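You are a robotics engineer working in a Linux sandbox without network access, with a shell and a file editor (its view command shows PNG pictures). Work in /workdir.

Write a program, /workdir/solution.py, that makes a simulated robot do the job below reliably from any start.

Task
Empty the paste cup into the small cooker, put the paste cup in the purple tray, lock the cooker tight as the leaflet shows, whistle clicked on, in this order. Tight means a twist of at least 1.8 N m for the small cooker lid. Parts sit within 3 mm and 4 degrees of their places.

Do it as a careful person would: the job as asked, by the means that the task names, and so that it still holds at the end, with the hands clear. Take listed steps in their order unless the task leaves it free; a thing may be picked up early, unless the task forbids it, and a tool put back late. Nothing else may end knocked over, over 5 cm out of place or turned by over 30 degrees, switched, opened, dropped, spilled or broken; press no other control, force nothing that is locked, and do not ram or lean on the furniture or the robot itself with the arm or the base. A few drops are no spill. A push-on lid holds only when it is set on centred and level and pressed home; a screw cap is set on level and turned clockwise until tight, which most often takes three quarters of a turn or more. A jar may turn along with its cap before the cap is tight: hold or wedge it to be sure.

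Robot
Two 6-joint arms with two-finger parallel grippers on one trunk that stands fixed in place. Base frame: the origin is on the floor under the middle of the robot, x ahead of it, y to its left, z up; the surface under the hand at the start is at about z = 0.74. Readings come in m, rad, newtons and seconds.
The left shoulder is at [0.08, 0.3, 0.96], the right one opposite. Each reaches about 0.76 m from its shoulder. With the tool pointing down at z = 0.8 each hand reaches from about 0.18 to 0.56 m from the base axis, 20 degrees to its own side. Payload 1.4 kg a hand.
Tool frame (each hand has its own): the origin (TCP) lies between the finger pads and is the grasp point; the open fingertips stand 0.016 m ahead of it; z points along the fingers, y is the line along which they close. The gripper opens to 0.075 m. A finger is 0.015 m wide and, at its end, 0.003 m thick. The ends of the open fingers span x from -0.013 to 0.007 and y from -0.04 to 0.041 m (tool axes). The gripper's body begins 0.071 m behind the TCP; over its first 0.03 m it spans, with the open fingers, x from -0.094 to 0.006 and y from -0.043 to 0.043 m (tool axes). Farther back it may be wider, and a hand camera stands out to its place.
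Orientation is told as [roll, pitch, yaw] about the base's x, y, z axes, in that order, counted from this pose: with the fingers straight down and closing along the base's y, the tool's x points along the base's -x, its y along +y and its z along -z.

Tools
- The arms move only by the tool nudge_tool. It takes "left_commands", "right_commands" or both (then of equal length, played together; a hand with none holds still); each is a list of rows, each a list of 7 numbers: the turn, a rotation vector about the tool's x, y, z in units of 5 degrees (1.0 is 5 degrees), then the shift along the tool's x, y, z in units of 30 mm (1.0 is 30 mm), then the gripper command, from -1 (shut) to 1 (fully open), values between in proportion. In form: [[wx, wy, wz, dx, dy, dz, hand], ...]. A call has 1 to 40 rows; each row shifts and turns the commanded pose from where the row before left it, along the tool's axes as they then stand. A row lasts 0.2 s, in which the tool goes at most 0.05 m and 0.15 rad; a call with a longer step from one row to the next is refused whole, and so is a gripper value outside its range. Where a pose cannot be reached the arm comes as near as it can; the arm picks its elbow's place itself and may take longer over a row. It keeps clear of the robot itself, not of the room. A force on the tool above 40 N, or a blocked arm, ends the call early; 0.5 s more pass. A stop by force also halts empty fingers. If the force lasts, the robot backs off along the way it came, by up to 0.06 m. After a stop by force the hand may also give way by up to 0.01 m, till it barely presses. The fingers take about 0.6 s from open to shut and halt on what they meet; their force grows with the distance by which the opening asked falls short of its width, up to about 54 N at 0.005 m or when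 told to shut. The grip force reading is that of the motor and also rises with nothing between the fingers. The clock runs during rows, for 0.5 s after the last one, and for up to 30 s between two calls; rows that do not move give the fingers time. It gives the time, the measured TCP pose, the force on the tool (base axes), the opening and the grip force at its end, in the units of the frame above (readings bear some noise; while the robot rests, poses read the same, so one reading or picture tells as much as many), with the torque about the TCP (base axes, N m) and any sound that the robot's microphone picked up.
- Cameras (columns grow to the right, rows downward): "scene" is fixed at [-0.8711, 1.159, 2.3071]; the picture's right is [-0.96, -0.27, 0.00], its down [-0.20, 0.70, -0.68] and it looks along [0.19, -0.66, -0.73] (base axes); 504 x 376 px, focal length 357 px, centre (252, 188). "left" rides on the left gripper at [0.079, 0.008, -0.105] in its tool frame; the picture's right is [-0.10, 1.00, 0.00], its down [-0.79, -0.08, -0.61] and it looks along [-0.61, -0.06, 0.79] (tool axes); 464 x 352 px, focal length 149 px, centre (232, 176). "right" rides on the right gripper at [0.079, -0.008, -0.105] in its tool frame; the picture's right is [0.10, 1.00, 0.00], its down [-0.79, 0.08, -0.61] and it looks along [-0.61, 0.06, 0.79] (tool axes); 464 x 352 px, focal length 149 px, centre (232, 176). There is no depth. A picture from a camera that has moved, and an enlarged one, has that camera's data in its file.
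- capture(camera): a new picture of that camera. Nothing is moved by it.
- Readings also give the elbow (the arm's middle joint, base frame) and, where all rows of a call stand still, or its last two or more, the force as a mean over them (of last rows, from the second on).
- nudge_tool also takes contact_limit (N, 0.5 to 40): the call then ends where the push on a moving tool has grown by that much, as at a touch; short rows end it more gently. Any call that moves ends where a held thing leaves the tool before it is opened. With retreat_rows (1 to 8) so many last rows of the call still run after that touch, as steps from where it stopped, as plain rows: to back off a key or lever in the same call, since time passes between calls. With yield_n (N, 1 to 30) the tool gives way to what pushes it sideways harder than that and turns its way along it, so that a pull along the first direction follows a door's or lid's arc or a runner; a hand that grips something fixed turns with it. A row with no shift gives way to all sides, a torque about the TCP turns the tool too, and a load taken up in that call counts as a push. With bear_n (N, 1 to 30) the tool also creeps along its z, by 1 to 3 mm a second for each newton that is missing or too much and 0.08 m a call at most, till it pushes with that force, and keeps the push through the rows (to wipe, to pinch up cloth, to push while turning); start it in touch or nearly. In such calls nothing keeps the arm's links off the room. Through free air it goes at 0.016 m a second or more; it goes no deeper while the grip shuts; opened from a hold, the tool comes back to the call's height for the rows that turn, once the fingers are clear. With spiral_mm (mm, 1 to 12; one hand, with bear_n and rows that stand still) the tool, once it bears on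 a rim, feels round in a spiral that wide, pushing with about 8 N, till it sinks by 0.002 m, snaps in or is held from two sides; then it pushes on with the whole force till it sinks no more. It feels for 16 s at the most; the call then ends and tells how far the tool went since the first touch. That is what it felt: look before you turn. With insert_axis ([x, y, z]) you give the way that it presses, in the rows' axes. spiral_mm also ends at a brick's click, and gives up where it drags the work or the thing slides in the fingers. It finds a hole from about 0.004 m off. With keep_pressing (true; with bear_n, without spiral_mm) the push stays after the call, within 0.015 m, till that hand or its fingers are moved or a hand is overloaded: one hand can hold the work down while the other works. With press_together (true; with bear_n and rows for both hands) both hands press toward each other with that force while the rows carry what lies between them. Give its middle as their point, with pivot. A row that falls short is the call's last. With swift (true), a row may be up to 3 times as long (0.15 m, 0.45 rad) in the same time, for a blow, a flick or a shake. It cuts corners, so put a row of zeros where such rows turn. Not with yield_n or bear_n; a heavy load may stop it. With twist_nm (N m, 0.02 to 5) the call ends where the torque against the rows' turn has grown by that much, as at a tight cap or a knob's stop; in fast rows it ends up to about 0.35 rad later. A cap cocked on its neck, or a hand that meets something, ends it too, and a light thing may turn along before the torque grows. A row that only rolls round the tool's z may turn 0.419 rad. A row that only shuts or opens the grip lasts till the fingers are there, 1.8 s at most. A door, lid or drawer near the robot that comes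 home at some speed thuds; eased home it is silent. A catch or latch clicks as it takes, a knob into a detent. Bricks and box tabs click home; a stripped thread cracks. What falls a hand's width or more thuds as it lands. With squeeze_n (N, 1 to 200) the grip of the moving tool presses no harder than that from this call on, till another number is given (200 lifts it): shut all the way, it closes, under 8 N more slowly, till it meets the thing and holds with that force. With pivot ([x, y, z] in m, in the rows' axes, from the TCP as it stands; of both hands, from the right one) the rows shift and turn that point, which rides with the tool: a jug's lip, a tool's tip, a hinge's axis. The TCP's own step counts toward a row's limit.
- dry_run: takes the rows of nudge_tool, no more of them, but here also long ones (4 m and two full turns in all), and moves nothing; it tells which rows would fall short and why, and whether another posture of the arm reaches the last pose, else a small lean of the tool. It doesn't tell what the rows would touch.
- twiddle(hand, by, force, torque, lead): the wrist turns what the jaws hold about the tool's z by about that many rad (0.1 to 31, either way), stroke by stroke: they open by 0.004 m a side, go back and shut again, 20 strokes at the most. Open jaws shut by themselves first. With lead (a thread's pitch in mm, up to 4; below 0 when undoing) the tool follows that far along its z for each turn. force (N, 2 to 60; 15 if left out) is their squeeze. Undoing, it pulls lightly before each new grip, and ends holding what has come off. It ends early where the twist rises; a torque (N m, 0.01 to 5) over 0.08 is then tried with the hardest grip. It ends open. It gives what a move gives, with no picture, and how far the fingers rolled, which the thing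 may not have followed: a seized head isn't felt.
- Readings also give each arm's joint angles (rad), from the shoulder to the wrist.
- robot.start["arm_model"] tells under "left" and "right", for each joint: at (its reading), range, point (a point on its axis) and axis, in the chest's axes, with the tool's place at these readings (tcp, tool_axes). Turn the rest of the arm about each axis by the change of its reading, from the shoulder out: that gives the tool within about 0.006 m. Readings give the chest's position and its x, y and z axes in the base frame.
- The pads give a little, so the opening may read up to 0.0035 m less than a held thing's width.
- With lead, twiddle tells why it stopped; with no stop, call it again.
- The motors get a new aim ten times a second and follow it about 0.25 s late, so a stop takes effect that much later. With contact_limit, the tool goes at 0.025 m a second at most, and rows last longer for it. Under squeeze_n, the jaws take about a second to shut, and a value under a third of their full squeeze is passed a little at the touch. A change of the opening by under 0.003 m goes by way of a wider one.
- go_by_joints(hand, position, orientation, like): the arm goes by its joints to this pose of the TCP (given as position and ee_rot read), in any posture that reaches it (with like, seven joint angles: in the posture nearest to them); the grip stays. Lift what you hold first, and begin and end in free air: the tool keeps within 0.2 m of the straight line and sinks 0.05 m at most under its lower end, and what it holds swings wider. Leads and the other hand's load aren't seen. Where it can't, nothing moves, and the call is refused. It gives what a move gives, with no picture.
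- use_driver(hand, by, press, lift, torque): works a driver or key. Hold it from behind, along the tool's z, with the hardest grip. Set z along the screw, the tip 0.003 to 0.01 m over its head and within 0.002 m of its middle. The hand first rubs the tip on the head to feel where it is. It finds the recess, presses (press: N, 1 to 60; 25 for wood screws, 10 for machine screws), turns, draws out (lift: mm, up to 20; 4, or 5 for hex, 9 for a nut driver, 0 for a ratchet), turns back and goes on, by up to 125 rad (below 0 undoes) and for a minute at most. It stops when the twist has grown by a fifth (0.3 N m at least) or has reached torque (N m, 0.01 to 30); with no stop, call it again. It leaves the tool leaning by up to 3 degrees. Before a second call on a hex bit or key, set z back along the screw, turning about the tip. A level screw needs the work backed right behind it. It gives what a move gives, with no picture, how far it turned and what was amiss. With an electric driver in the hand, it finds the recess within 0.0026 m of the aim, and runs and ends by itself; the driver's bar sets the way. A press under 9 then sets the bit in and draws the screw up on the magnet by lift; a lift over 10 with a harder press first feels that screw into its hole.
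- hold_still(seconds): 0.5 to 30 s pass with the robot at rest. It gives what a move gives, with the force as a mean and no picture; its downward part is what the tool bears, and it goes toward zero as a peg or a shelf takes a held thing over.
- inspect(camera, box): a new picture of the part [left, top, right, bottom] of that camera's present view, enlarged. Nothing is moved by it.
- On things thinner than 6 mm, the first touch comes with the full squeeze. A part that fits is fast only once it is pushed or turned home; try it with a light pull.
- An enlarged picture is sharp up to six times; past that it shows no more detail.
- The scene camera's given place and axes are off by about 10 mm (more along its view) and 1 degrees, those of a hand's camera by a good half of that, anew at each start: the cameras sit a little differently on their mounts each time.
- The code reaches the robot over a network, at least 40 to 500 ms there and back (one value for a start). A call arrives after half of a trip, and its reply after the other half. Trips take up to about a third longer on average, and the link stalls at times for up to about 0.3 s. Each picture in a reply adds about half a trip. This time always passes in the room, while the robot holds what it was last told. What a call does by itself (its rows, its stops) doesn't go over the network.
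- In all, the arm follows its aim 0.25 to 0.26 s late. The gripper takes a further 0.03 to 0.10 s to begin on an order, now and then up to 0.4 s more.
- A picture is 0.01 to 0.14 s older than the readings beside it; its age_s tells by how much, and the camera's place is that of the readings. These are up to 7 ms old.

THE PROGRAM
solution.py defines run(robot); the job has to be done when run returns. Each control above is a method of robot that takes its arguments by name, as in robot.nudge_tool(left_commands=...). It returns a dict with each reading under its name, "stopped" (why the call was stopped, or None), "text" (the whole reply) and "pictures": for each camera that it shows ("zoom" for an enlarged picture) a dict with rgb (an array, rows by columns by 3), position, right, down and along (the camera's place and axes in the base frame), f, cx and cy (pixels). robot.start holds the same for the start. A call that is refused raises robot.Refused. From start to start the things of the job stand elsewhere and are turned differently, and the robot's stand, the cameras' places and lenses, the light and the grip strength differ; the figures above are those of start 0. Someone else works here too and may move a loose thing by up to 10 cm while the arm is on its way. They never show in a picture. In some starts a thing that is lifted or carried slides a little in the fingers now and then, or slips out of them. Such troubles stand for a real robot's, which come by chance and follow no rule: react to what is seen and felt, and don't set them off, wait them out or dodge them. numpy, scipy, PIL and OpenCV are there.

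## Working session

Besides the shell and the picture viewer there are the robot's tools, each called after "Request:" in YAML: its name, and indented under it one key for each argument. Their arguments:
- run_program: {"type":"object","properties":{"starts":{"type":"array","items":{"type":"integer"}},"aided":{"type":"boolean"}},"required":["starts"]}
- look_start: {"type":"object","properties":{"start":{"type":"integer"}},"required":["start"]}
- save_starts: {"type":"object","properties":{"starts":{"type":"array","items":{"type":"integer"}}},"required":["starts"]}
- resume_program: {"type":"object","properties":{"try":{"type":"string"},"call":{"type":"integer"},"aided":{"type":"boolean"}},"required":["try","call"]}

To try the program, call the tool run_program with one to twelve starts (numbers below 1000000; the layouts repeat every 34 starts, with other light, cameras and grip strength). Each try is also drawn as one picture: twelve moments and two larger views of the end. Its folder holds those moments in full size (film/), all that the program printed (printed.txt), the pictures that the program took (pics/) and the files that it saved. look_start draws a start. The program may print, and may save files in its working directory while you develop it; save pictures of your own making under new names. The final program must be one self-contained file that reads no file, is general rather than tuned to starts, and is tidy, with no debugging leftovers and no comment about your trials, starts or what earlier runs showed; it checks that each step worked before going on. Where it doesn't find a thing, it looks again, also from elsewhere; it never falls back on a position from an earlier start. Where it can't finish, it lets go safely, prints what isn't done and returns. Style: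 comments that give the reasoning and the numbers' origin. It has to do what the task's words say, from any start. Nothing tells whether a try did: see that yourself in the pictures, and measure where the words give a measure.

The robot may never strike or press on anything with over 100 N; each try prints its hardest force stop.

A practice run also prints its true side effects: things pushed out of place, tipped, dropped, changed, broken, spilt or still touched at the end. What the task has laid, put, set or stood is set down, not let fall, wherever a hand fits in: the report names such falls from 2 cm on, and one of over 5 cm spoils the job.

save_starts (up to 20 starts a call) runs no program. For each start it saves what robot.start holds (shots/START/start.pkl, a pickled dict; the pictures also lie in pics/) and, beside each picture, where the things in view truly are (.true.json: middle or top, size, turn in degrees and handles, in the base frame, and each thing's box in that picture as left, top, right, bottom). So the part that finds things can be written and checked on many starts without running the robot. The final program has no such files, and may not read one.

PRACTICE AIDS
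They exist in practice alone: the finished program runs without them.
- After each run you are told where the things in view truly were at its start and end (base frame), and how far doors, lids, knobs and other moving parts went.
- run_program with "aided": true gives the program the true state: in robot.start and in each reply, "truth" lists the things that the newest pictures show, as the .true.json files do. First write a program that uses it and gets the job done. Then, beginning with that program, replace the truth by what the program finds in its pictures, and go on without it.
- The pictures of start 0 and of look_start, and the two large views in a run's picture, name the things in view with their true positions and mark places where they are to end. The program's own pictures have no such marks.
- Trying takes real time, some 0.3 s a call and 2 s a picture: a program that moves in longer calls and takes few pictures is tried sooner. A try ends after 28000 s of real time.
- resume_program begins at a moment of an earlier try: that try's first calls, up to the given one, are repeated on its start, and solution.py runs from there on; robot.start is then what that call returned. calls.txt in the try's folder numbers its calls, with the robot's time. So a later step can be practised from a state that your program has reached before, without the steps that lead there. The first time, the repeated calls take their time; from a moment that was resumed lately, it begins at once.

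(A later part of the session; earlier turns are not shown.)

```bash
cd /workdir; cat src/40_vision.py
```

```text
# -------------------------------------------------------------------- vision

class Picture:
    """A hand camera's picture, its colour features, and the parts of it that the arms cover."""

    def __init__(self, data, arm, arms):
        self.arm, self.focal, self.centre = arm, data["f"], np.array([data["cx"], data["cy"]])
        rgb = data["rgb"].astype(np.float32)
        self.size = np.array(rgb.shape[1::-1])
        self.colour = cv2.GaussianBlur(rgb / 255, (0, 0), 0.7)
        # Log ratios of the channels do not change with brightness; the added 12 calms the noise in the dark.
        # Wood has red/blue near e^0.8 and red/green near e^0.45; a colour cast moves these by about 0.1.
        red, green, blue = np.moveaxis(np.log(cv2.GaussianBlur(rgb, (0, 0), 0.8) + 12), -1, 0)
        greenish, bright = green - (red + blue) / 2, np.maximum(np.maximum(red, green), blue)
        grey = np.clip((0.5 - np.hypot(red - blue, 1.7 * greenish)) / 0.35, 0, 1)
        yellow = (greenish - 0.1) / 0.2
        self.features = np.clip(np.dstack([
            grey, (blue - green - 0.08) / 0.25, yellow, np.maximum(grey, yellow), (red - green - 0.6) / 0.3,
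            (5.3 - bright) / 1.3, grey * (bright - 4.5) / 0.5, np.maximum(grey, (4.6 - bright) / 0.6), 0 * grey]), 0, 1)
        self.free = np.ones(rgb.shape[:2], np.uint8)
        for each in arms:
            for part in arm_parts(each, each.q, each.width)[:4 if each is arm else None]:
                self.cover(part, 0.002 if each is arm else 0.008)

    def cover(self, part, margin):
        corners = np.array(list(itertools.product((-0.75, 0.75), repeat=3)))
        points = (part[:, None, :3] + (part[:, None, 3:] + margin) * corners).reshape(-1, 3)
        pixels, depth = self.project(invert(self.arm.camera()), points)
        if (depth > 0.02).sum() > 2:
            cv2.fillConvexPoly(self.free, cv2.convexHull(pixels[depth > 0.02].astype(np.int32)), 0)

    def project(self, view, points):
        """Pixels and depths of points; `view` is their frame as seen from the camera."""
        points = place(view, points)
        depth = points[..., 2]
        return self.centre + self.focal * points[..., :2] / np.maximum(depth, 0.005)[..., None], depth

    def index(self, pixels):
        column, row = np.moveaxis(np.clip(pixels, 0, self.size - 1).astype(int), -1, 0)
        return row, column

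    def shows(self, pixels, masked=True):
        inside = ((pixels > 2) & (pixels < self.size - 2)).all(-1)
        return inside & (self.free[self.index(pixels)] > 0) if masked else inside

    def feature(self, pixels, which):
        return self.features[(*self.index(pixels), np.asarray(which, int))]

    def spot_score(self, view, spots):
        """How well the colours fit a thing at each of many places; zero where too little of it shows."""
        score, enough = 0, True
        for which, points, weight in spots:
            pixels, _ = self.project(view, points)
            shown = self.shows(pixels)
            score = score + weight * (self.feature(pixels, which) * shown).sum(-1) / np.maximum(shown.sum(-1), 1)
            enough = enough & (shown.mean(-1) > 0.55)
        return score * enough

    def contrast(self, view, rows, wide=1.0):
        """How much more of its feature lies inside each edge point than outside it."""
        step = rows[:, 3:6] * rows[:, 10:] * wide
        inner, outer = (self.project(view, rows[:, :3] + way * step)[0] for way in (-1, 1))
        change = length(self.colour[self.index(inner)] - self.colour[self.index(outer)])
        return self.feature(inner, rows[:, 9]) - self.feature(outer, rows[:, 9]) + np.minimum(change, 0.25)

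    def find_edges(self, view, rows, reach, count):
        """The clearest edges that cross the outline's normals within `reach` pixels.

        Gives the outline's pixels and normals, and for each edge its offset and a quality from 0 to 1.
        """
        pixels, _ = self.project(view, rows[:, :3])
        outward, along = (self.project(view, rows[:, :3] + 1e-4 * rows[:, k:k + 3])[0] - pixels for k in (3, 6))
        along = unit(along)
        normal = along[:, ::-1] * [1, -1]
        normal *= np.sign((normal * outward).sum(1))[:, None]
        way = np.arange(-reach - 2, reach + 2.01, 0.5)
        line = pixels[:, None] + way[:, None] * normal[:, None]
        # Three lines side by side calm the grain and blur the edges that run askew.
        colour = np.mean([cv2.remap(self.colour, (line + side * along[:, None] - 0.5).astype(np.float32), None,
                                    cv2.INTER_LINEAR, borderMode=cv2.BORDER_REPLICATE) for side in (-1.5, 0, 1.5)], 0)
        slope = length(colour[:, 2:] - colour[:, :-2])
        before, here, after = slope[:, 2:-4], slope[:, 3:-3], slope[:, 4:-2]
        feature = self.feature(line, rows[:, 9:10])
        likely = np.clip(0.35 + 0.25 * (rows[:, 9:10] == ANY) + 2 * (feature[:, :-8] - feature[:, 8:]), 0.1, 1)
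        quality = np.minimum(np.sqrt(here / 0.06), 1) * likely * (here >= np.maximum(before, after)) * (here > 0.015)
        offset = way[4:-4] + 0.25 * (before - after) / np.minimum(before - 2 * here + after, -1e-9)
        best = np.argsort(-quality, axis=1)[:, :count]
        return pixels, normal, *(np.take_along_axis(values, best, 1) for values in (offset, quality))

    def slopes(self, view, rows, normal):
        """How many pixels each outline point goes along its normal for small moves of the thing."""
        pixels, _ = self.project(view @ small_move(1e-6 * np.eye(7, 6)), rows[:, :3])
        return ((pixels[:6] - pixels[6]) * normal).sum(-1).T / 1e-6

    def noise(self, view, rows):
        """The expected miss of each outline point in pixels: edges are good to 0.3 px, and shapes to 0.3 mm."""
        return np.hypot(0.3, 0.0003 * self.focal / self.project(view, rows[:, :3])[1])


def nearest(offset, quality, guess, width):
    """For guessed offsets of the outline points: the edge that suits each best, and how well it does."""
    suits = quality * np.exp(-0.5 * ((offset - guess[..., None]) / width[:, None])**2)
    return offset[np.arange(len(offset)), suits.argmax(-1)], suits.max(-1)


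def adjoint(pose):
    """Turns a small move in the pose's own axes into spin and velocity at the base origin."""
    axes = pose[:3, :3]
    return np.hstack([screws(axes.T, origin(pose)), np.vstack([0 * axes, axes])])


def spread(tilt, yaw, sideways, height):
    """A pose's standard deviations, from degrees and mm."""
    return np.array([tilt * DEG, tilt * DEG, yaw * DEG, sideways / 1000, sideways / 1000, height / 1000])


def slip(swing, slide, firm=0.3):
    """Standard deviations in tool axes for a held thing, which mostly swings (degrees) and slides (mm) on the pads."""
    return np.r_[np.array([firm, 1, firm]) * swing * DEG, np.array([1, firm / 2, 1]) * slide / 1000]


DRIFT = 0.15 * DEG  # of a joint's error over a move of one rad, as the cameras measure it
EVIDENCE = 60.0  # the log likelihood of an outline that lies on clear edges all round
DOUBT = 5.0  # and what must be gained before a thing is believed to have shifted


class World:
    """What is known of the things and of the arms' errors: one Kalman filter.

    The motors' readings are off by degrees, but the things have known sizes and stand on a level table.
    So each picture tells both where a thing is and how the camera, and with it the hand, truly stands.
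    """

    def __init__(self, motors):
        self.robot, self.arms = motors.robot, motors.arms
        self.things = make_things()
        self.tray, self.pot, self.lid, self.cup, self.gasket, self.whistle, self.leaflet = self.things
        keys = [*self.things, *itertools.product(self.arms, ("joints", "foot", "mount"))]
        self.slot = {key: slice(6 * i, 6 * i + 6) for i, key in enumerate(keys)}
        self.cov = np.zeros((6 * len(keys), 6 * len(keys)))
        self.random = np.random.default_rng(0)
        self.lenses = motors.robot.start["pictures"]
        self.area = None  # corners of a part of the table that is known to be there
        for arm in self.arms:
            # The stated errors: 2 to 6 degrees for the hand, mostly from the wrist; about 5 mm and 0.5 degrees
            # for its camera. Yet the fingertips start only some millimetres off, so the errors cancel there.
            both = np.r_[self.slot[arm, "joints"], self.slot[arm, "foot"]]
            alone = np.r_[np.array([0.4, 1.0, 0.7, 3.2, 1.5, 3.0]) * DEG, spread(0.8, 0, 15, 8) + 1e-6]
            tip = (adjoint(invert(arm.tool())) @ self.motion(arm))[3:, both]
            self.cov[np.ix_(both, both)] = np.linalg.inv(np.diag(alone**-2) + tip.T @ tip / 0.0035**2)
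            self.loosen((arm, "mount"), spread(0.4, 0.4, 3.5, 6))

    def held(self, arm):
        return next((thing for thing in self.things if thing.parent is arm), None)

    def loosen(self, key, deviation):
        """Add to the uncertainty of a part of the state."""
        root = np.diag(deviation)
        if isinstance(key, Thing):
            root = adjoint(invert(key.pose)) @ root if key.holder() else root
            root[2] *= key.turns  # a round thing's spin neither shows nor matters
        self.cov[self.slot[key], self.slot[key]] += root @ root.T

    def put(self, thing, pose, deviation, parent=None):
        """Start a thing's estimate anew at a pose in the base frame."""
        thing.parent, thing.pose = parent, np.eye(4)
        thing.pose = invert(thing.world()) @ pose
        self.cov[self.slot[thing]] = self.cov[:, self.slot[thing]] = 0
        self.loosen(thing, deviation)

    def couple(self, pose, angle):
        """The lid is on, at a pose and some angle short of locked. It now places the pot, which it mostly hides."""
        self.put(self.lid, upright(*origin(pose)[:2], TABLE + LID_SEAT, heading(pose)), spread(0.3, 3, 4, 0.5))
        self.put(self.pot, self.lid.pose @ upright(0, 0, -LID_SEAT, -angle), spread(0, 3, 0.3, 0.3), self.lid)

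    def motion(self, body):
        """How an arm's tool or a thing moves with each number of the state."""
        motion = np.zeros((6, len(self.cov)))
        if isinstance(body, Arm):
            motion[:, self.slot[body, "joints"]] = body.screws()
            motion[:, self.slot[body, "foot"]] = adjoint(body.foot)
        elif body is not None:
            motion = self.motion(body.parent)
            if body in self.slot:
                motion[:, self.slot[body]] = adjoint(body.world())
        return motion

    def view_motion(self, arm, thing):
        """How a thing moves before a camera with each number of the state, in the thing's own axes."""
        camera = self.motion(arm)
        camera[:, self.slot[arm, "mount"]] = adjoint(arm.camera())
        return adjoint(invert(thing.world())) @ (self.motion(thing) - camera)

    def view_cov(self, arm, thing):
        motion = self.view_motion(arm, thing)
        return motion @ self.cov @ motion.T

    def state(self):
        return [(arm.offset, arm.foot, arm.mount) for arm in self.arms], [thing.pose for thing in self.things]

    def set_state(self, state, change=None):
        change = np.zeros(len(self.cov)) if change is None else change
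        for arm, (offset, foot, mount) in zip(self.arms, state[0]):
            offset = offset + change[self.slot[arm, "joints"]]
            arm.q, arm.offset = arm.q + offset - arm.offset, offset
            arm.foot = foot @ small_move(change[self.slot[arm, "foot"]])
            arm.mount = mount @ small_move(change[self.slot[arm, "mount"]])
        for thing, pose in zip(self.things, state[1]):
            thing.pose = None if pose is None else pose @ small_move(change[self.slot[thing]])

    def visible(self, picture, thing, pose):
        """The outline rows of a thing at a pose that nothing hides, and their share of all rows."""
        eye = origin(picture.arm.camera())
        rows = thing.outline(place(invert(pose), eye[None])[0])
        if thing.parent is self.lid and thing is self.pot:
            rows = rows[rows[:, 2] < LID_SEAT]
        pixels, depth = picture.project(invert(picture.arm.camera()) @ pose, rows[:, :3])
        shown = picture.shows(pixels, masked=bool(thing.solids)) & (depth > 0.02)
        points = place(pose, rows[:, :3])
        towards = (eye - points) / length(eye - points)[:, None]
        rays = points[:, None] + towards[:, None] * np.r_[0.006:0.06:0.004, 0.06:0.2:0.008][:, None]
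        front = ((eye - rays) * towards[:, None]).sum(-1) > 0
        for other in self.things if thing.solids else ():
            if other.pose is not None and other not in (self.tray, self.leaflet):
                gap = other.distance(place(invert(pose if other is thing else other.world()), rays))
                shown &= ~(front & (gap < (-0.002 if other is thing else 0.001))).any(1)
        return rows[shown], shown.mean()

    def match(self, picture, thing, pose, cov):
        """Search near a pose for the one whose outline lies on edges best. Gives it and its log likelihood."""
        values, axes = np.linalg.eigh(cov)
        scale, best = axes * np.sqrt(np.maximum(values, 0)), np.zeros(6)  # moves count in units of the expected error
        for scatter in (1.2, 0.3):
            moved = pose @ small_move(scale @ best)
            rows, share = self.visible(picture, thing, moved)
            if share < 0.2:
                return pose, 0.0
            view, rows = invert(picture.arm.camera()) @ moved, rows[::1 + len(rows) // 150]
            noise, slopes = picture.noise(view, rows), picture.slopes(view, rows, picture.find_edges(view, rows, 1, 1)[1])
            slopes = slopes @ scale
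            reach = min(2.5 * scatter * length(slopes).max() + 3 * noise.max(), 60)
            offset, quality = picture.find_edges(view, rows, reach, 8)[2:]
            offset = offset + (slopes @ best)[:, None]
            # Many random starts are drawn onto the nearest edges, and the worse half is dropped each time.
            tries = best + scatter * np.insert(self.random.normal(size=(511, 6)), 0, 0, axis=0)
            for count, wide in zip((128, 64, 32, 16, 8, 4, 2, 1), (5, 4, 3, 3, 2, 2, 1.6, 1.6)):
                width = wide * noise + 0.02 * (wide - 1.6) * reach
                target, suits = nearest(offset, quality, tries @ slopes.T, width)
                scores = EVIDENCE * suits.mean(1) - length(tries)**2 / 2
                keep = np.argsort(-scores)[:count]
                pull = slopes.T * (EVIDENCE / len(rows) * suits[keep] / width**2)[:, None]
                tries = np.linalg.solve(np.eye(6) + pull @ slopes, pull @ target[keep, :, None])[..., 0]
            best = tries[0]
        return pose @ small_move(scale @ best), scores.max()

    def fit(self, picture, thing, pose, least=(0.42, 0.08)):
        """Update the filter from the edges along a thing's outline at `pose`.

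        Gives the share of the outline that fits; or zero, and changes nothing, if that share, or its
        product with the contrast, is below the `least`.
        """
        arm, state, change = picture.arm, self.state(), np.zeros(len(self.cov))
        rows, _ = self.visible(picture, thing, pose)
        view = invert(arm.camera()) @ pose
        if len(rows) < 14:
            return 0.0
        noise = picture.noise(view, rows)
        for _ in range(3):
            pixels, normal, offset, quality = picture.find_edges(view, rows, 5 * noise.max(), 4)
            offset, suits = nearest(offset, quality, 0 * noise, 2 * noise)
            pixels = pixels + offset[:, None] * normal
            # Neighbouring points err alike, so a thing counts as 30 points at most, and all of its edges
            # may lie a little too far out together.
            weight = suits / noise**2 * min(1, 30 / len(rows))
            weights = np.diag(weight) - np.outer(weight, weight) / (weight.sum() + 1 / noise.mean()**2)
            for _ in range(2):
                view = invert(arm.camera()) @ thing.world()
                misses = ((pixels - picture.project(view, rows[:, :3])[0]) * normal).sum(1)
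                slopes = picture.slopes(view, rows, normal) @ self.view_motion(arm, thing)
                gain = np.linalg.solve(np.eye(len(change)) + self.cov @ slopes.T @ weights @ slopes, self.cov)
                change = gain @ slopes.T @ weights @ (misses + slopes @ change)
                self.set_state(state, change)
            view = invert(arm.camera()) @ thing.world()
        # Body and handle must each fit, else a thing that was turned would pass for unchanged.
        support, contrast = (suits > 0.05) & (abs(offset) < 2.5 * noise), picture.contrast(view, rows)
        far = (length(rows[:, :2]) > 0.095) & thing.turns
        fits = all(support[part].mean() > least[0] and support[part].mean() * contrast[part].mean() > least[1]
                   for part in (far, ~far) if part.sum() > 10)
        surprise = change @ np.linalg.pinv(self.cov, hermitian=True, rcond=1e-12) @ change
        self.note = [(round(support[part].mean(), 2), round(contrast[part].mean(), 2)) for part in (~far, far) if part.sum() > 10], round(surprise)  #DEV
        if not fits or surprise > 40:  # six free numbers should give about 6
            self.set_state(state)
            return 0.0
        self.cov = (gain + gain.T) / 2
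        return support.mean()

    def shoot(self, arm, box=None):
        reply = self.robot.capture(camera=arm.name) if box is None else self.robot.inspect(camera=arm.name, box=box)
        for each in self.arms:
            # The errors change somewhat with the posture, and a joint that has moved may lie elsewhere in its play.
            drift = DRIFT * np.sqrt(min(each.travel.max(), 1.5))
            self.loosen((each, "joints"), np.hypot(drift, 0.7 * np.minimum(each.travel, PLAY)))
            each.travel = np.zeros(6)
        return Picture(next(iter(reply["pictures"].values())), arm, self.arms)

    def calibrate(self, arm):
        """Measure the camera's mount from the outline of the open fingers."""
        picture, fingers = self.shoot(arm, [116, 120, 348, 296]), make_fingers(arm)
        pose, _ = self.match(picture, fingers, fingers.world(), self.view_cov(arm, fingers))
        return self.fit(picture, fingers, pose)

    def frame(self, arm, things):
        """The part of a camera's view that holds some things, enlarged four times at the most."""
        lens = self.lenses[arm.name]
        points = np.vstack([place(invert(arm.camera()) @ thing.world(), thing.skin) for thing in things])
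        pixels = [lens["cx"], lens["cy"]] + lens["f"] * points[:, :2] / np.maximum(points[:, 2:], 0.03)
        size = np.array(lens["rgb"].shape[1::-1])
        low, high = np.clip([pixels.min(0) - 14, pixels.max(0) + 14], 0, size)
        half = size * np.clip(((high - low) / size).max(), 0.25, 1) / 2
        middle = np.clip((low + high) / 2, half, size - half)
        return [int(corner) for corner in (*(middle - half), *(middle + half))]

    def track(self, picture, thing, slacks):
        """Measure a thing close to where it is believed to be, allowing it each of some ever larger shifts.

        A larger shift is believed only if the outline then fits clearly better.
        """
        cov, options = self.cov, []
        for rank, slack in enumerate(slacks):
            self.cov = cov.copy()
            self.loosen(thing, slack)
            pose, score = self.match(picture, thing, thing.world(), self.view_cov(picture.arm, thing))
            options.append((score - DOUBT * rank, pose, self.cov))
        self.scores = [round(option[0] + DOUBT * rank) for rank, option in enumerate(options)]  #DEV
        _, pose, self.cov = max(options, key=lambda option: option[0])
        if self.fit(picture, thing, pose):
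            return True
        self.cov = cov
        return False

    def floor(self, pose):
        """The height of the table or of the tray's floor under a pose."""
        inside = self.tray.pose is not None and (abs(origin(invert(self.tray.world()) @ pose)[:2]) < TRAY_HALF).all()
        return TABLE + TRAY_FLOOR * inside

    def candidates(self, picture, thing):
        """The few places at which the colours fit a thing best; close to its last place, if it has one."""
        camera, xs, ys = picture.arm.camera(), np.arange(0.15, 0.85, 0.006), np.arange(-0.8, 0.75, 0.006)
        height = TABLE + GASKET_REST * (thing is self.gasket) + LID_SEAT * (thing is self.pot.parent)
        poses, eye = shift(xs[:, None], ys, height), origin(camera)
        # Seen more than about 50 degrees off the vertical, things are too flat to tell apart.
        near = length(origin(poses) - eye) < (1.6 if thing.edges else 2.2) * (eye[2] - TABLE)
        if thing.pose is not None:
            near &= length(origin(poses) - origin(thing.world())) < 0.25
        scores = np.zeros(near.shape, np.float32)
        scores[near] = picture.spot_score(invert(camera) @ poses[near], thing.spots)
        peaks = np.argwhere((scores == cv2.dilate(scores, np.ones((11, 11)))) & (scores > 0.2))
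        found = []
        for i, j in sorted(peaks, key=lambda peak: -scores[tuple(peak)])[:8]:
            # The leaflet's drawings can look like the things, so what is seen against it does not count.
            top = origin(poses[i, j]) + [0, 0, 0 if thing.turns else thing.skin[:, 2].max()]
            sight = eye + (top - eye) * np.linspace(0.5, (eye[2] - TABLE) / (eye[2] - top[2]), 30)[:, None]
            if self.leaflet.pose is None or self.leaflet.distance(place(invert(self.leaflet.pose), sight)).min() > 0.002:
                found.append((scores[i, j], poses[i, j]))
        return [pose for score, pose in found[:3] if score > found[0][0] - 0.25]

    def detect(self, picture, thing):
        """Search the whole picture for a thing and start its estimate anew. Most of it has to show."""
        before, camera = (thing.pose, thing.parent, self.cov.copy()), picture.arm.camera()
        # All else stands level on its floor, but the gasket may be on its posts, off them, or askew.
        rest = spread(1.5, 0, 0, 6) if thing is self.gasket else spread(0.2, 0, 0, 0.3)
        found = []
        for pose in self.candidates(picture, thing):
            if thing in (self.cup, self.whistle):
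                pose = shift(*origin(pose)[:2], self.floor(pose))
            if thing.turns:
                turned = pose @ turn(2, np.arange(0, 360, 4) * DEG)
                outlines = [thing.outline(origin(eye)) for eye in invert(turned) @ camera]
                pose = turned[np.argmax([
                    picture.contrast(view, rows, 1.5) @ picture.shows(picture.project(view, rows[:, :3])[0])
                    for view, rows in zip(invert(camera) @ turned, outlines)])]
            self.put(thing, pose, np.zeros(6))
            if not thing.edges:
                return True
            cov = self.view_cov(picture.arm, thing)
            cov[3:5], cov[:, 3:5] = 0, 0  # the search has already taken up the camera's sideways error
            cov += np.diag((rest + spread(0, 4, 12 if thing is self.tray else 7, 0))**2)
            matched, _ = self.match(picture, thing, pose, cov)
            rows, share = self.visible(picture, thing, matched)
            if share > 0.2:
                found.append((matched, picture.contrast(invert(camera) @ matched, rows).mean(), pose[2, 3]))
        pose, score, height = max(found, key=lambda each: each[1], default=(None, 0, 0))
        if score > (0.8 if thing is self.tray else 0.35):
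            self.put(thing, upright(*origin(pose)[:2], height, heading(pose)), rest + spread(0, 10, 50, 0))
            rows, share = self.visible(picture, thing, pose)
            whole = share > 0.55 and (not thing.turns or (rows[:, 0] > 0.095).sum() > 14)
            # The best of a whole picture fits by chance to some degree, so a new find must fit well.
            if whole and self.fit(picture, thing, pose, (0.62, 0.22)):
                return True
        thing.pose, thing.parent, self.cov = before
        return False

    def find(self, picture, thing):
        """Measure a thing if it is as it was or has shifted a little; else, if it should show, search for it."""
        if thing.pose is None:
            return self.detect(picture, thing)
        if thing.holder():
            return self.track(picture, thing, [slip(0.7, 0.3), slip(4, 3), slip(12, 9)])
        share = self.visible(picture, thing, thing.world())[1]
        if share < 0.2:
            return False
        if thing.parent is self.lid:  # the pot can only turn under it, and the whistle sits on its axis
            return self.track(picture, thing, [spread(0, 0.5, 0, 0), spread(0, 6, 0, 0)])
        slacks = [spread(0, 0.3, 0.4, 0), spread(0.5, 4, 5, 0.5)][:1 + (share > 0.45)]
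        return self.track(picture, thing, slacks) or share > 0.45 and self.detect(picture, thing)
```

```bash
cd /workdir; cat src/50_plan.py
```

```text
# ------------------------------------------------------------------ planning

ROOM = 0.010  # least clearance at the work, about twice the calibrated error of the hand
TRANSIT = 0.025  # least clearance on the way, where the soft arm strays more
SHY = 0.04  # more between the arms, since the robot's own guard halts them up to 6 cm apart
SLACK = 3.5 * DEG  # kept from the joints' limits, for friction lag and later corrections
RISE = np.array([0, 0.025, 0.06])  # every grasp and every place is entered from above, through these heights
ALL_ROUND = np.arange(0, 360, 10) * DEG
SHELF = [Block((-0.3, 0.15), (-0.38, 0.38), 0, 0.93), Drum(0.06, 0, 2)]  # the robot's own shelf and mast

PUSH_POINT = np.array([-0.006, 0, 0.015])  # the shut fingertips' corner that meets a handle's side
PUSH_HEIGHT = {1: 0.076, -1: LID_SEAT + 0.017}  # low on the pot's handle and on the lid's, as pushing fingers ride up
TWIST = 2.6  # N m; the 1.8 that are asked, and a margin for the joints' friction in the reading
LOCK_STEP = 3 * DEG  # 1 cm at the handles' ends, over which the soft arms gain about 5 N
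LOCK_TURN = 36.5 * DEG  # from setting the lid on to its stop, where the handles are in line


class Hold:
    """How a thing is held.

    `tools` are tool poses in its frame, each with a merit. The jaws come with `opening` and stop at
    `width`. `allowed` is the error that the grasp bears, in mm: along the hand, along the jaws, and upward.
    """

    def __init__(self, tools, merit, opening, width, allowed, yaws=ALL_ROUND):
        self.tools = turn(2, yaws) @ tools[:, None]  # a round thing may be held from any side
        self.merit, self.opening, self.width = np.asarray(merit, float), opening, width
        self.allowed, self.yaws = allowed, yaws


class Goal:
    """Poses at which a thing may be set down, each with a merit, relative to the thing that is to bear it.

    A close fit has an `entry`: the height above the seat at which the thing must be centred.
    """

    def __init__(self, support, poses, merit=0.0, entry=None):
        self.support, self.poses, self.merit, self.entry = support, poses, merit + np.zeros(len(poses)), entry

    def frame(self):
        return np.eye(4) if self.support is None else self.support.world()


def make_holds(world):
    """The hand leans outward, since that adds reach and brings the work into its camera's view."""
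    cup, rim, lid, knob = (np.array(tilts) for tilts in (
        (25, 35, 45, 55), (38, 38, 26, 26, 46, 46), (20, 32, 8, -6, 20, 32, 8, 41), (40, 28, 48)))
    # The gasket is pinched across its section, the fingertips' lower corner level with its underside.
    corner = 0.016 * np.cos(rim * DEG) + 0.006 * np.sin(rim * DEG)
    sides, backward = np.array([1, -1] * 3), np.repeat([0, 1], 4)
    return {
        world.cup: Hold(hand(0, 0, 0.047, 0, cup * DEG), [0, 0, 0, 0], OPEN, 0.0535, (2, 3, 4)),
        world.gasket: Hold(hand(GASKET_RADIUS, -0.004 * sides, corner, sides * np.pi / 2, rim * DEG),
                           -abs(rim - 38) / 50, 0.03, 0.0068, (5, 2, 1.2)),
        # The lid is heavy, so it is held where the handle joins it.
        world.lid: Hold(hand(0.105, 0, 0.031 + 0.002 * (lid > 40), np.pi * (1 - backward), lid * DEG),
                        -abs(lid - 20) / 80 - 0.15 * backward, 0.07, 0.0386, (3, 2, 2), yaws=np.zeros(1)),
        world.whistle: Hold(hand(0, 0, 0.02, 0, knob * DEG), -abs(knob - 40) / 50, 0.055, 0.0268, (1.2, 2.5, 2.5))}


def gap(solid, frame, parts):
    """The least distance from a solid or thing at a frame to each group of balls."""
    return (solid.distance(place(invert(frame), parts[..., :3])) - parts[..., 3]).min(-1)


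def gap_between(parts, others):
    apart = cdist(parts.reshape(-1, 4)[:, :3], others[:, :3]) - others[:, 3]
    return (apart.min(1).reshape(parts.shape[:-1]) - parts[..., 3]).min(-1)


class Planner:
    """Chooses among sampled poses by reach and by clearance from all that is known to be there."""

    def __init__(self, world):
        self.world, self.arms, self.holds = world, world.arms, make_holds(world)

    def other(self, arm):
        return self.arms[arm is self.arms[0]]

    def bulk(self, arm, q):
        """An arm and what it holds, as balls."""
        parts, thing = arm_parts(arm, q, arm.width), self.world.held(arm)
        if thing:
            parts.append(balls(place(arm.tool(q) @ thing.pose, thing.skin), 0.004))
        return np.concatenate(parts, -2)

    def clearance(self, arm, q, width, carried=None, grip=None, touch=(), others=None):
        """The room around an arm in each posture. Fingers and a carried thing may meet the things in `touch`."""
        parts = arm_parts(arm, q, width)
        if grip is not None:
            parts.insert(0, balls(place(arm.tool(q) @ grip, carried.skin), 0.0))
        fine, coarse = np.concatenate(parts[:-6], -2), np.concatenate(parts[-6:], -2)
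        whole = np.concatenate(parts[:-3], -2)
        # Fingers go where they are sent more exactly than the wrist does, so they need less room.
        room = np.minimum(fine[..., 2].min(-1) + 0.022, (coarse[..., 2] - coarse[..., 3]).min(-1) - TRAY_FLOOR) - TABLE
        room = np.min([room, *(gap(solid, np.eye(4), whole) for solid in SHELF),
                       gap(Drum(0.07, 0, 1.1), shift(*arm.base[:2]), whole)], axis=0)
        for thing in self.world.things:
            if thing.pose is not None and thing is not carried and thing.holder() is None:
                room = np.minimum(room, gap(thing, thing.world(), coarse))
                if thing not in touch and (thing.parent or thing) not in touch:
                    room = np.minimum(room, gap(thing, thing.world(), fine) + 0.005)
        if others is not None:
            room = np.minimum(room, gap_between(np.concatenate(parts, -2), others) - SHY)
        return room

    def rate(self, arm, tools, width, carried=None, grip=None, touch=(), others=None, need=ROOM):
        """Scores from 0 to 2 for moves, whose poses run along the first axis; minus infinity if impossible."""
        q = arm.solve(tools)
        slack, score = arm.slack(q).min(0), np.full(q.shape[1:-1], -np.inf)
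        good = slack > SLACK
        if good.any():
            grip = None if grip is None else np.broadcast_to(grip, tools.shape)[:, good]
            room = self.clearance(arm, q[:, good], width, carried, grip, touch, others).min(0)
            score[good] = np.where(room > need, np.minimum(room / 0.022, 1), -np.inf)
            score[good] += np.minimum(slack[good] / (15 * DEG), 1) - 0.15 * abs(q[0, good, 4])
        return score

    def access(self, arm, thing, goal, tools=None):
        """For each of a goal's poses and each kind of hold: the best score, and its tool pose in the thing's frame."""
        hold = self.holds[thing]
        tools = hold.tools if tools is None else tools
        moves = shift(z=RISE[:, None, None, None]) @ goal.frame() @ goal.poses[:, None, None] @ tools
        score = self.rate(arm, moves, hold.opening, thing, invert(tools), touch=(goal.support,))
        return score.max(-1) + goal.merit[:, None], tools[np.arange(len(tools)), score.argmax(-1)]

    def grasps(self, arm, thing):
        """For each kind of hold: the best score for a thing where it is, and that tool pose in its frame."""
        hold = self.holds[thing]
        moves = shift(z=RISE[:, None, None]) @ thing.world() @ hold.tools
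        score = self.rate(arm, moves, hold.opening, thing, touch=(thing, thing.parent))
        return score.max(-1), hold.tools[np.arange(len(score)), score.argmax(-1)]

    def transfer(self, thing, goal, pour=False):
        """The best arm and hold to take a thing to a goal: (score, arm, tool pose in the thing's frame)."""
        hold, options = self.holds[thing], []
        for arm in self.arms:
            score, tools = self.grasps(arm, thing)
            for kind in np.flatnonzero(np.isfinite(score)):
                end = self.access(arm, thing, goal, hold.tools[kind][None])[0].max(initial=-np.inf)
                if pour:  # a cup that cannot go straight on to the tray will be set down for the other arm
                    end = self.pour(arm, invert(tools[kind]))[0] + max(0.5 * end, -0.3)
                options.append((score[kind] + hold.merit[kind] + end, arm, tools[kind]))
        return max(options, key=lambda option: option[0], default=(-np.inf, None, None))

    def room_at(self, thing, poses):
        """How far a thing would stand from all others at each of some poses; the tray does not count."""
        skins = balls(place(poses, thing.skin), 0.0)
        return np.min([gap(each, each.world(), skins) for each in self.world.things
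                       if each not in (thing, self.world.tray) and each.pose is not None and not each.holder()], axis=0)

    def free_places(self, thing):
        """Places on the table with room for a thing, the nearer the better."""
        world, count = self.world, 300 if thing.turns else 40
        x, y, yaw = world.random.uniform([*world.area[0], 0], [*world.area[1], 2 * np.pi], (10 * count, 3)).T
        spots = upright(x, y, TABLE, yaw)
        # A place is beside the tray, or for a small thing well inside it.
        outside = (abs(place(invert(world.tray.world()) @ spots, thing.skin)[..., :2]) - TRAY_HALF).max(-1)
        inside = (outside.max(1) < -0.03) & (thing is world.whistle)
        spots[inside, 2, 3] += TRAY_FLOOR
        spots = spots[(inside | (outside.min(1) > 0.015)) & (self.room_at(thing, spots) > 0.02)][:count]
        return Goal(None, spots, -length(origin(spots) - origin(thing.world())))

    def stopover(self, thing, goal):
        """Free places to set a thing down for a new grasp, from which some hold leads on to the goal."""
        places = self.free_places(thing)
        merit = np.full(len(places.poses), -np.inf)
        for arm in self.arms:
            onward = self.access(arm, thing, goal)[0].max(0, initial=-np.inf) + self.holds[thing].merit
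            good = np.isfinite(onward)
            if good.any():
                here = self.access(arm, thing, places, self.holds[thing].tools[good])[0]
                merit = np.maximum(merit, (here + onward[good]).max(1))
        return Goal(None, places.poses[np.isfinite(merit)], merit[np.isfinite(merit)])

    def tray_places(self):
        """Places for the cup, the better the more room they leave at the things that are handled later."""
        world, (x, y) = self.world, TRAY_HALF - 0.047
        poses = shift(np.linspace(-x, x, 4)[:, None], np.linspace(-y, y, 7), TRAY_FLOOR).reshape(-1, 4, 4)
        spots = world.tray.world() @ poses
        room = self.room_at(world.cup, spots)
        good = (room > 0.012) & (length((origin(spots) - origin(world.gasket.world()))[:, :2]) > GASKET_RADIUS)
        return Goal(world.tray, poses[good], 10 * np.minimum(room[good], 0.06) - 0.6)

    def pour(self, arm, grip):
        """The best way to tip the held cup over the pot: (score, the cup's poses in the pot's frame)."""
        pot, cup = self.world.pot, self.world.cup
        angle = np.arange(0, 141, 10)[:, None, None] * DEG
        # The lip stays 1 cm short of the pot's axis, as the paste leaves it with some speed.
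        tipped = turn(2, ALL_ROUND[:, None]) @ shift(-0.01) @ turn(1, angle) @ shift(-0.028, 0, -0.072) @ turn(2, ALL_ROUND)
        above = pot.world() @ shift(z=0.165) @ tipped @ invert(grip)
        tipped = tipped[:, arm.slack(arm.solve(above[[0, 5, 11]])).min(0) > -5 * DEG]
        if tipped.shape[1] == 0:
            return -np.inf, None
        # It is as low as it can be with cup and hand 15 mm above the plane of the rim.
        body = np.vstack([*hand_parts(self.holds[cup].width), balls(place(grip, cup.skin), 0.0)])
        height = POT_TOP + 0.015 - (place(tipped @ invert(grip), body[:, :3])[..., 2] - body[:, 3]).min(-1)
        tipped = shift(z=height) @ tipped
        q = arm.solve(pot.world() @ tipped @ invert(grip))
        slack = np.minimum.accumulate(arm.slack(q))
        smooth = abs(np.diff(q, axis=0, prepend=q[:1])).max(-1) < 35 * DEG
        room = self.clearance(arm, q, self.holds[cup].width, cup, grip)
        count = np.logical_and.accumulate((slack > 2.5 * DEG) & smooth & (room > ROOM)).sum(0)
        # The paste runs from 55 degrees on and is out by 110; more tilt clears the last of it.
        score = np.where(count > 11, 0.3 * (count - 12) + np.minimum(slack[11] / (10 * DEG), 1), -np.inf)
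        score -= 12 * (height[6:12].max(0) - 0.16)
        best = np.argmax(score)
        return score[best], tipped[:count[best], best]

    def push_poses(self, pot, way, angles, radius, skew, tilt):
        """Tool poses that push, the pot's handle anticlockwise (way 1) or the lid's clockwise (way -1)."""
        tip = turn(2, angles) @ shift(radius, -way * 0.014, PUSH_HEIGHT[way]) @ turn(2, -angles)
        return pot @ tip @ hand(0, 0, 0, way * np.pi / 2 + skew, tilt) @ shift(*-PUSH_POINT)

    def pushers(self, pot):
        """Two arms that can push the handles together, as (arm, way, radius, skew, tilt) each; or None."""
        # With less than 55 degrees of tilt, the wide root of the fingers would meet the other handle.
        skew, tilt = (v.ravel() * DEG for v in np.meshgrid(np.arange(-40, 41, 10), (58, 64)))
        best = -np.inf, None
        for (holder, pusher), radius in itertools.product((self.arms, self.arms[::-1]), (0.195, 0.175, 0.155)):
            ranked = []
            for arm, way, angles in ((holder, 1, [-9, -9, 3]), (pusher, -1, [38, 38, -5])):
                poses = self.push_poses(pot, way, np.array(angles)[:, None] * DEG, radius, skew, tilt)
                poses[0] = shift(z=0.04) @ poses[0]
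                score = self.rate(arm, poses, 0.0, touch=(self.world.pot, self.world.lid)) - abs(skew) - abs(tilt - 58 * DEG)
                force = way * pot[:3, 1] * 1.3 * TWIST / radius
                ranked.append([(score[i], (arm, way, radius, skew[i], tilt[i]), q) for i, q in enumerate(arm.solve(poses[2]))
                               if np.isfinite(score[i]) and arm.slack(q + arm.deflection(q, force, PUSH_POINT)) > 0])
            for a, b in itertools.product(*ranked):
                score = a[0] + b[0] + 20 * (radius - 0.195)
                if score > best[0] and gap_between(np.vstack(arm_parts(holder, a[2], 0.0)[2:]),
                                                   np.vstack(arm_parts(pusher, b[2], 0.0))) > 0.008:
                    best = score, [a[1], b[1]]
        return best[1]

    def aside(self, arm):
        """A posture high on the arm's own side, with anything that it holds upright."""
        thing = self.world.held(arm)
        if thing is None:
            return arm.solve(hand(0.3, 0.48 * arm.side, 1.08, 35 * DEG * arm.side, 20 * DEG))
        x, z, yaw = (v.ravel() for v in np.meshgrid((0.32, 0.4, 0.48), (0.86, 0.92, 0.98), ALL_ROUND))
        tools = upright(x, 0.52 * arm.side, z, yaw) @ invert(thing.pose)
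        score = self.rate(arm, tools[None], arm.width, thing, thing.pose, need=TRANSIT)
        return arm.solve(tools[np.argmax(score + z)])

    def line(self, arm, goal):
        """Joint angles for a straight move of the tool."""
        step = difference(arm.tool(), goal)
        parts = np.linspace(0, 1, int(max(length(step[3:]) / 0.004, length(step[:3]) / 0.03)) + 2)[1:]
        path = arm.solve(arm.tool() @ small_move(parts[:, None] * step))
        if arm.slack(path[-1]) < -0.5 * DEG or abs(np.diff([arm.q, *path], axis=0)).max() > 15 * DEG:
            raise Trouble("a straight move is out of reach")
        return path

    def route(self, arm, goal, detours=True):
        """A free joint path to a posture: direct if possible, else by one or two points higher up; or None."""
        carried = self.world.held(arm)
        grip, others = carried and carried.pose, self.bulk(self.other(arm), self.other(arm).q)

        def room(q):
            return self.clearance(arm, q, max(arm.width, arm.opening), carried, grip, others=others)

        def leg(a, b):
            path = np.linspace(a, b, int(abs(b - a) @ [25, 25, 20, 10, 10, 4]) + 2)
            if carried is self.world.cup:  # it has to stay upright
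                poses = arm.tool(path) @ grip
                path = arm.solve(upright(*origin(poses).T, heading(poses)) @ invert(grip))
                if arm.slack(path).min() < DEG or abs(np.diff(path, axis=0)).max() > 25 * DEG:
                    return None
            # Near its ends a path needs no more room than they have themselves.
            away = [length(origin(arm.tool(path)) - origin(arm.tool(end))) for end in (arm.q, goal)]
            need = np.minimum(TRANSIT, np.minimum(*(own - 0.002 + 0.15 * far for own, far in zip(ends, away))))
            return path if (room(path) > need).all() else None

        ends = room(np.array([arm.q, goal]))
        if ends[1] < 0.3 * ROOM or arm.slack(goal) < 0:
            return None
        direct = leg(arm.q, goal)
        if direct is not None or not detours:
            return direct
        for scatter in (0.2, 0.5):
            share = self.world.random.uniform(-0.1, 1.1, (400, 1))
            points = arm.q + share * (goal - arm.q) + self.world.random.normal(size=(400, 6)) * scatter - [0, 0.25, 0, 0, 0, 0]
            points = points[arm.slack(points) > SLACK]
            points = points[room(points) > TRANSIT + 0.01]
            legs = [[], []]
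            for point in sorted(points, key=lambda point: length(point - arm.q) + length(goal - point))[:50]:
                there, onward = leg(arm.q, point), leg(point, goal)
                if there is not None and onward is not None:
                    return np.vstack([there, onward])
                for found, path in zip(legs, (there, onward)):
                    found += [] if path is None else [path]
            for there, onward in itertools.product(legs[0][:6], legs[1][:6]):
                between = leg(there[-1], onward[0])
                if between is not None:
                    return np.vstack([there, between, onward])
        return None

    def viewpoints(self, arm, points, distance, slant, others=None):
        """A few unlike postures from which a camera sees some points, best first, clear of the balls `others`.

        `distance` and `slant` (from the vertical) are those that the line of sight should have.
        """
        middle = (points.min(0) + points.max(0)) / 2
        bearing = np.arctan2(*(middle - arm.base)[1::-1])
        yaw, tilt, far, aside = (v.ravel() for v in np.meshgrid(
            bearing + np.arange(-100, 101, 20) * DEG, np.arange(-5, 56, 10) * DEG, (0.8, 1, 1.25, 1.55), (-0.5, 0, 0.5)))
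        # The part of the picture that the fingers leave free is centred 8 degrees off the tool's z.
        sight = vectors(-0.14, aside, 1)
        sight *= (far * distance / length(sight))[:, None]
        tools = hand(*middle, yaw, tilt) @ shift(*-(origin(arm.mount) + sight).T)
        score = self.rate(arm, tools[None], arm.width, others=others, need=TRANSIT)
        good = np.isfinite(score)
        if not good.any():
            return []
        eyes, seen = origin(tools[good] @ arm.mount)[:, None], place(invert(tools[good] @ arm.mount), points)
        shown = (abs(seen[..., 0]) < 1.3 * seen[..., 2]) & (abs(seen[..., 1] / seen[..., 2] + 0.62) < 0.5)
        rays = points - eyes
        for *centre, radius in () if others is None else others[others[:, 3] > 0.005]:
            along = np.clip(((centre - eyes) * rays).sum(-1) / length(rays)**2, 0, 1)
            shown &= length(eyes + along[..., None] * rays - centre) > radius + 0.008
        steep = np.arccos((eyes[:, 0, 2] - middle[2]) / (far[good] * distance))
        score = (0.2 * score - abs(np.log(far)) - 0.3 * abs(aside))[good] + 4 * shown.mean(1) - 5 * (steep - slant)**2
        postures, order = [], np.argsort(-score)
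        for q in arm.solve(tools[good][order[score[order] > score.max() - 0.8]]):
            if all(length(q - better) > 0.4 for better in postures):
                postures.append(q)
        return postures[:8]
```

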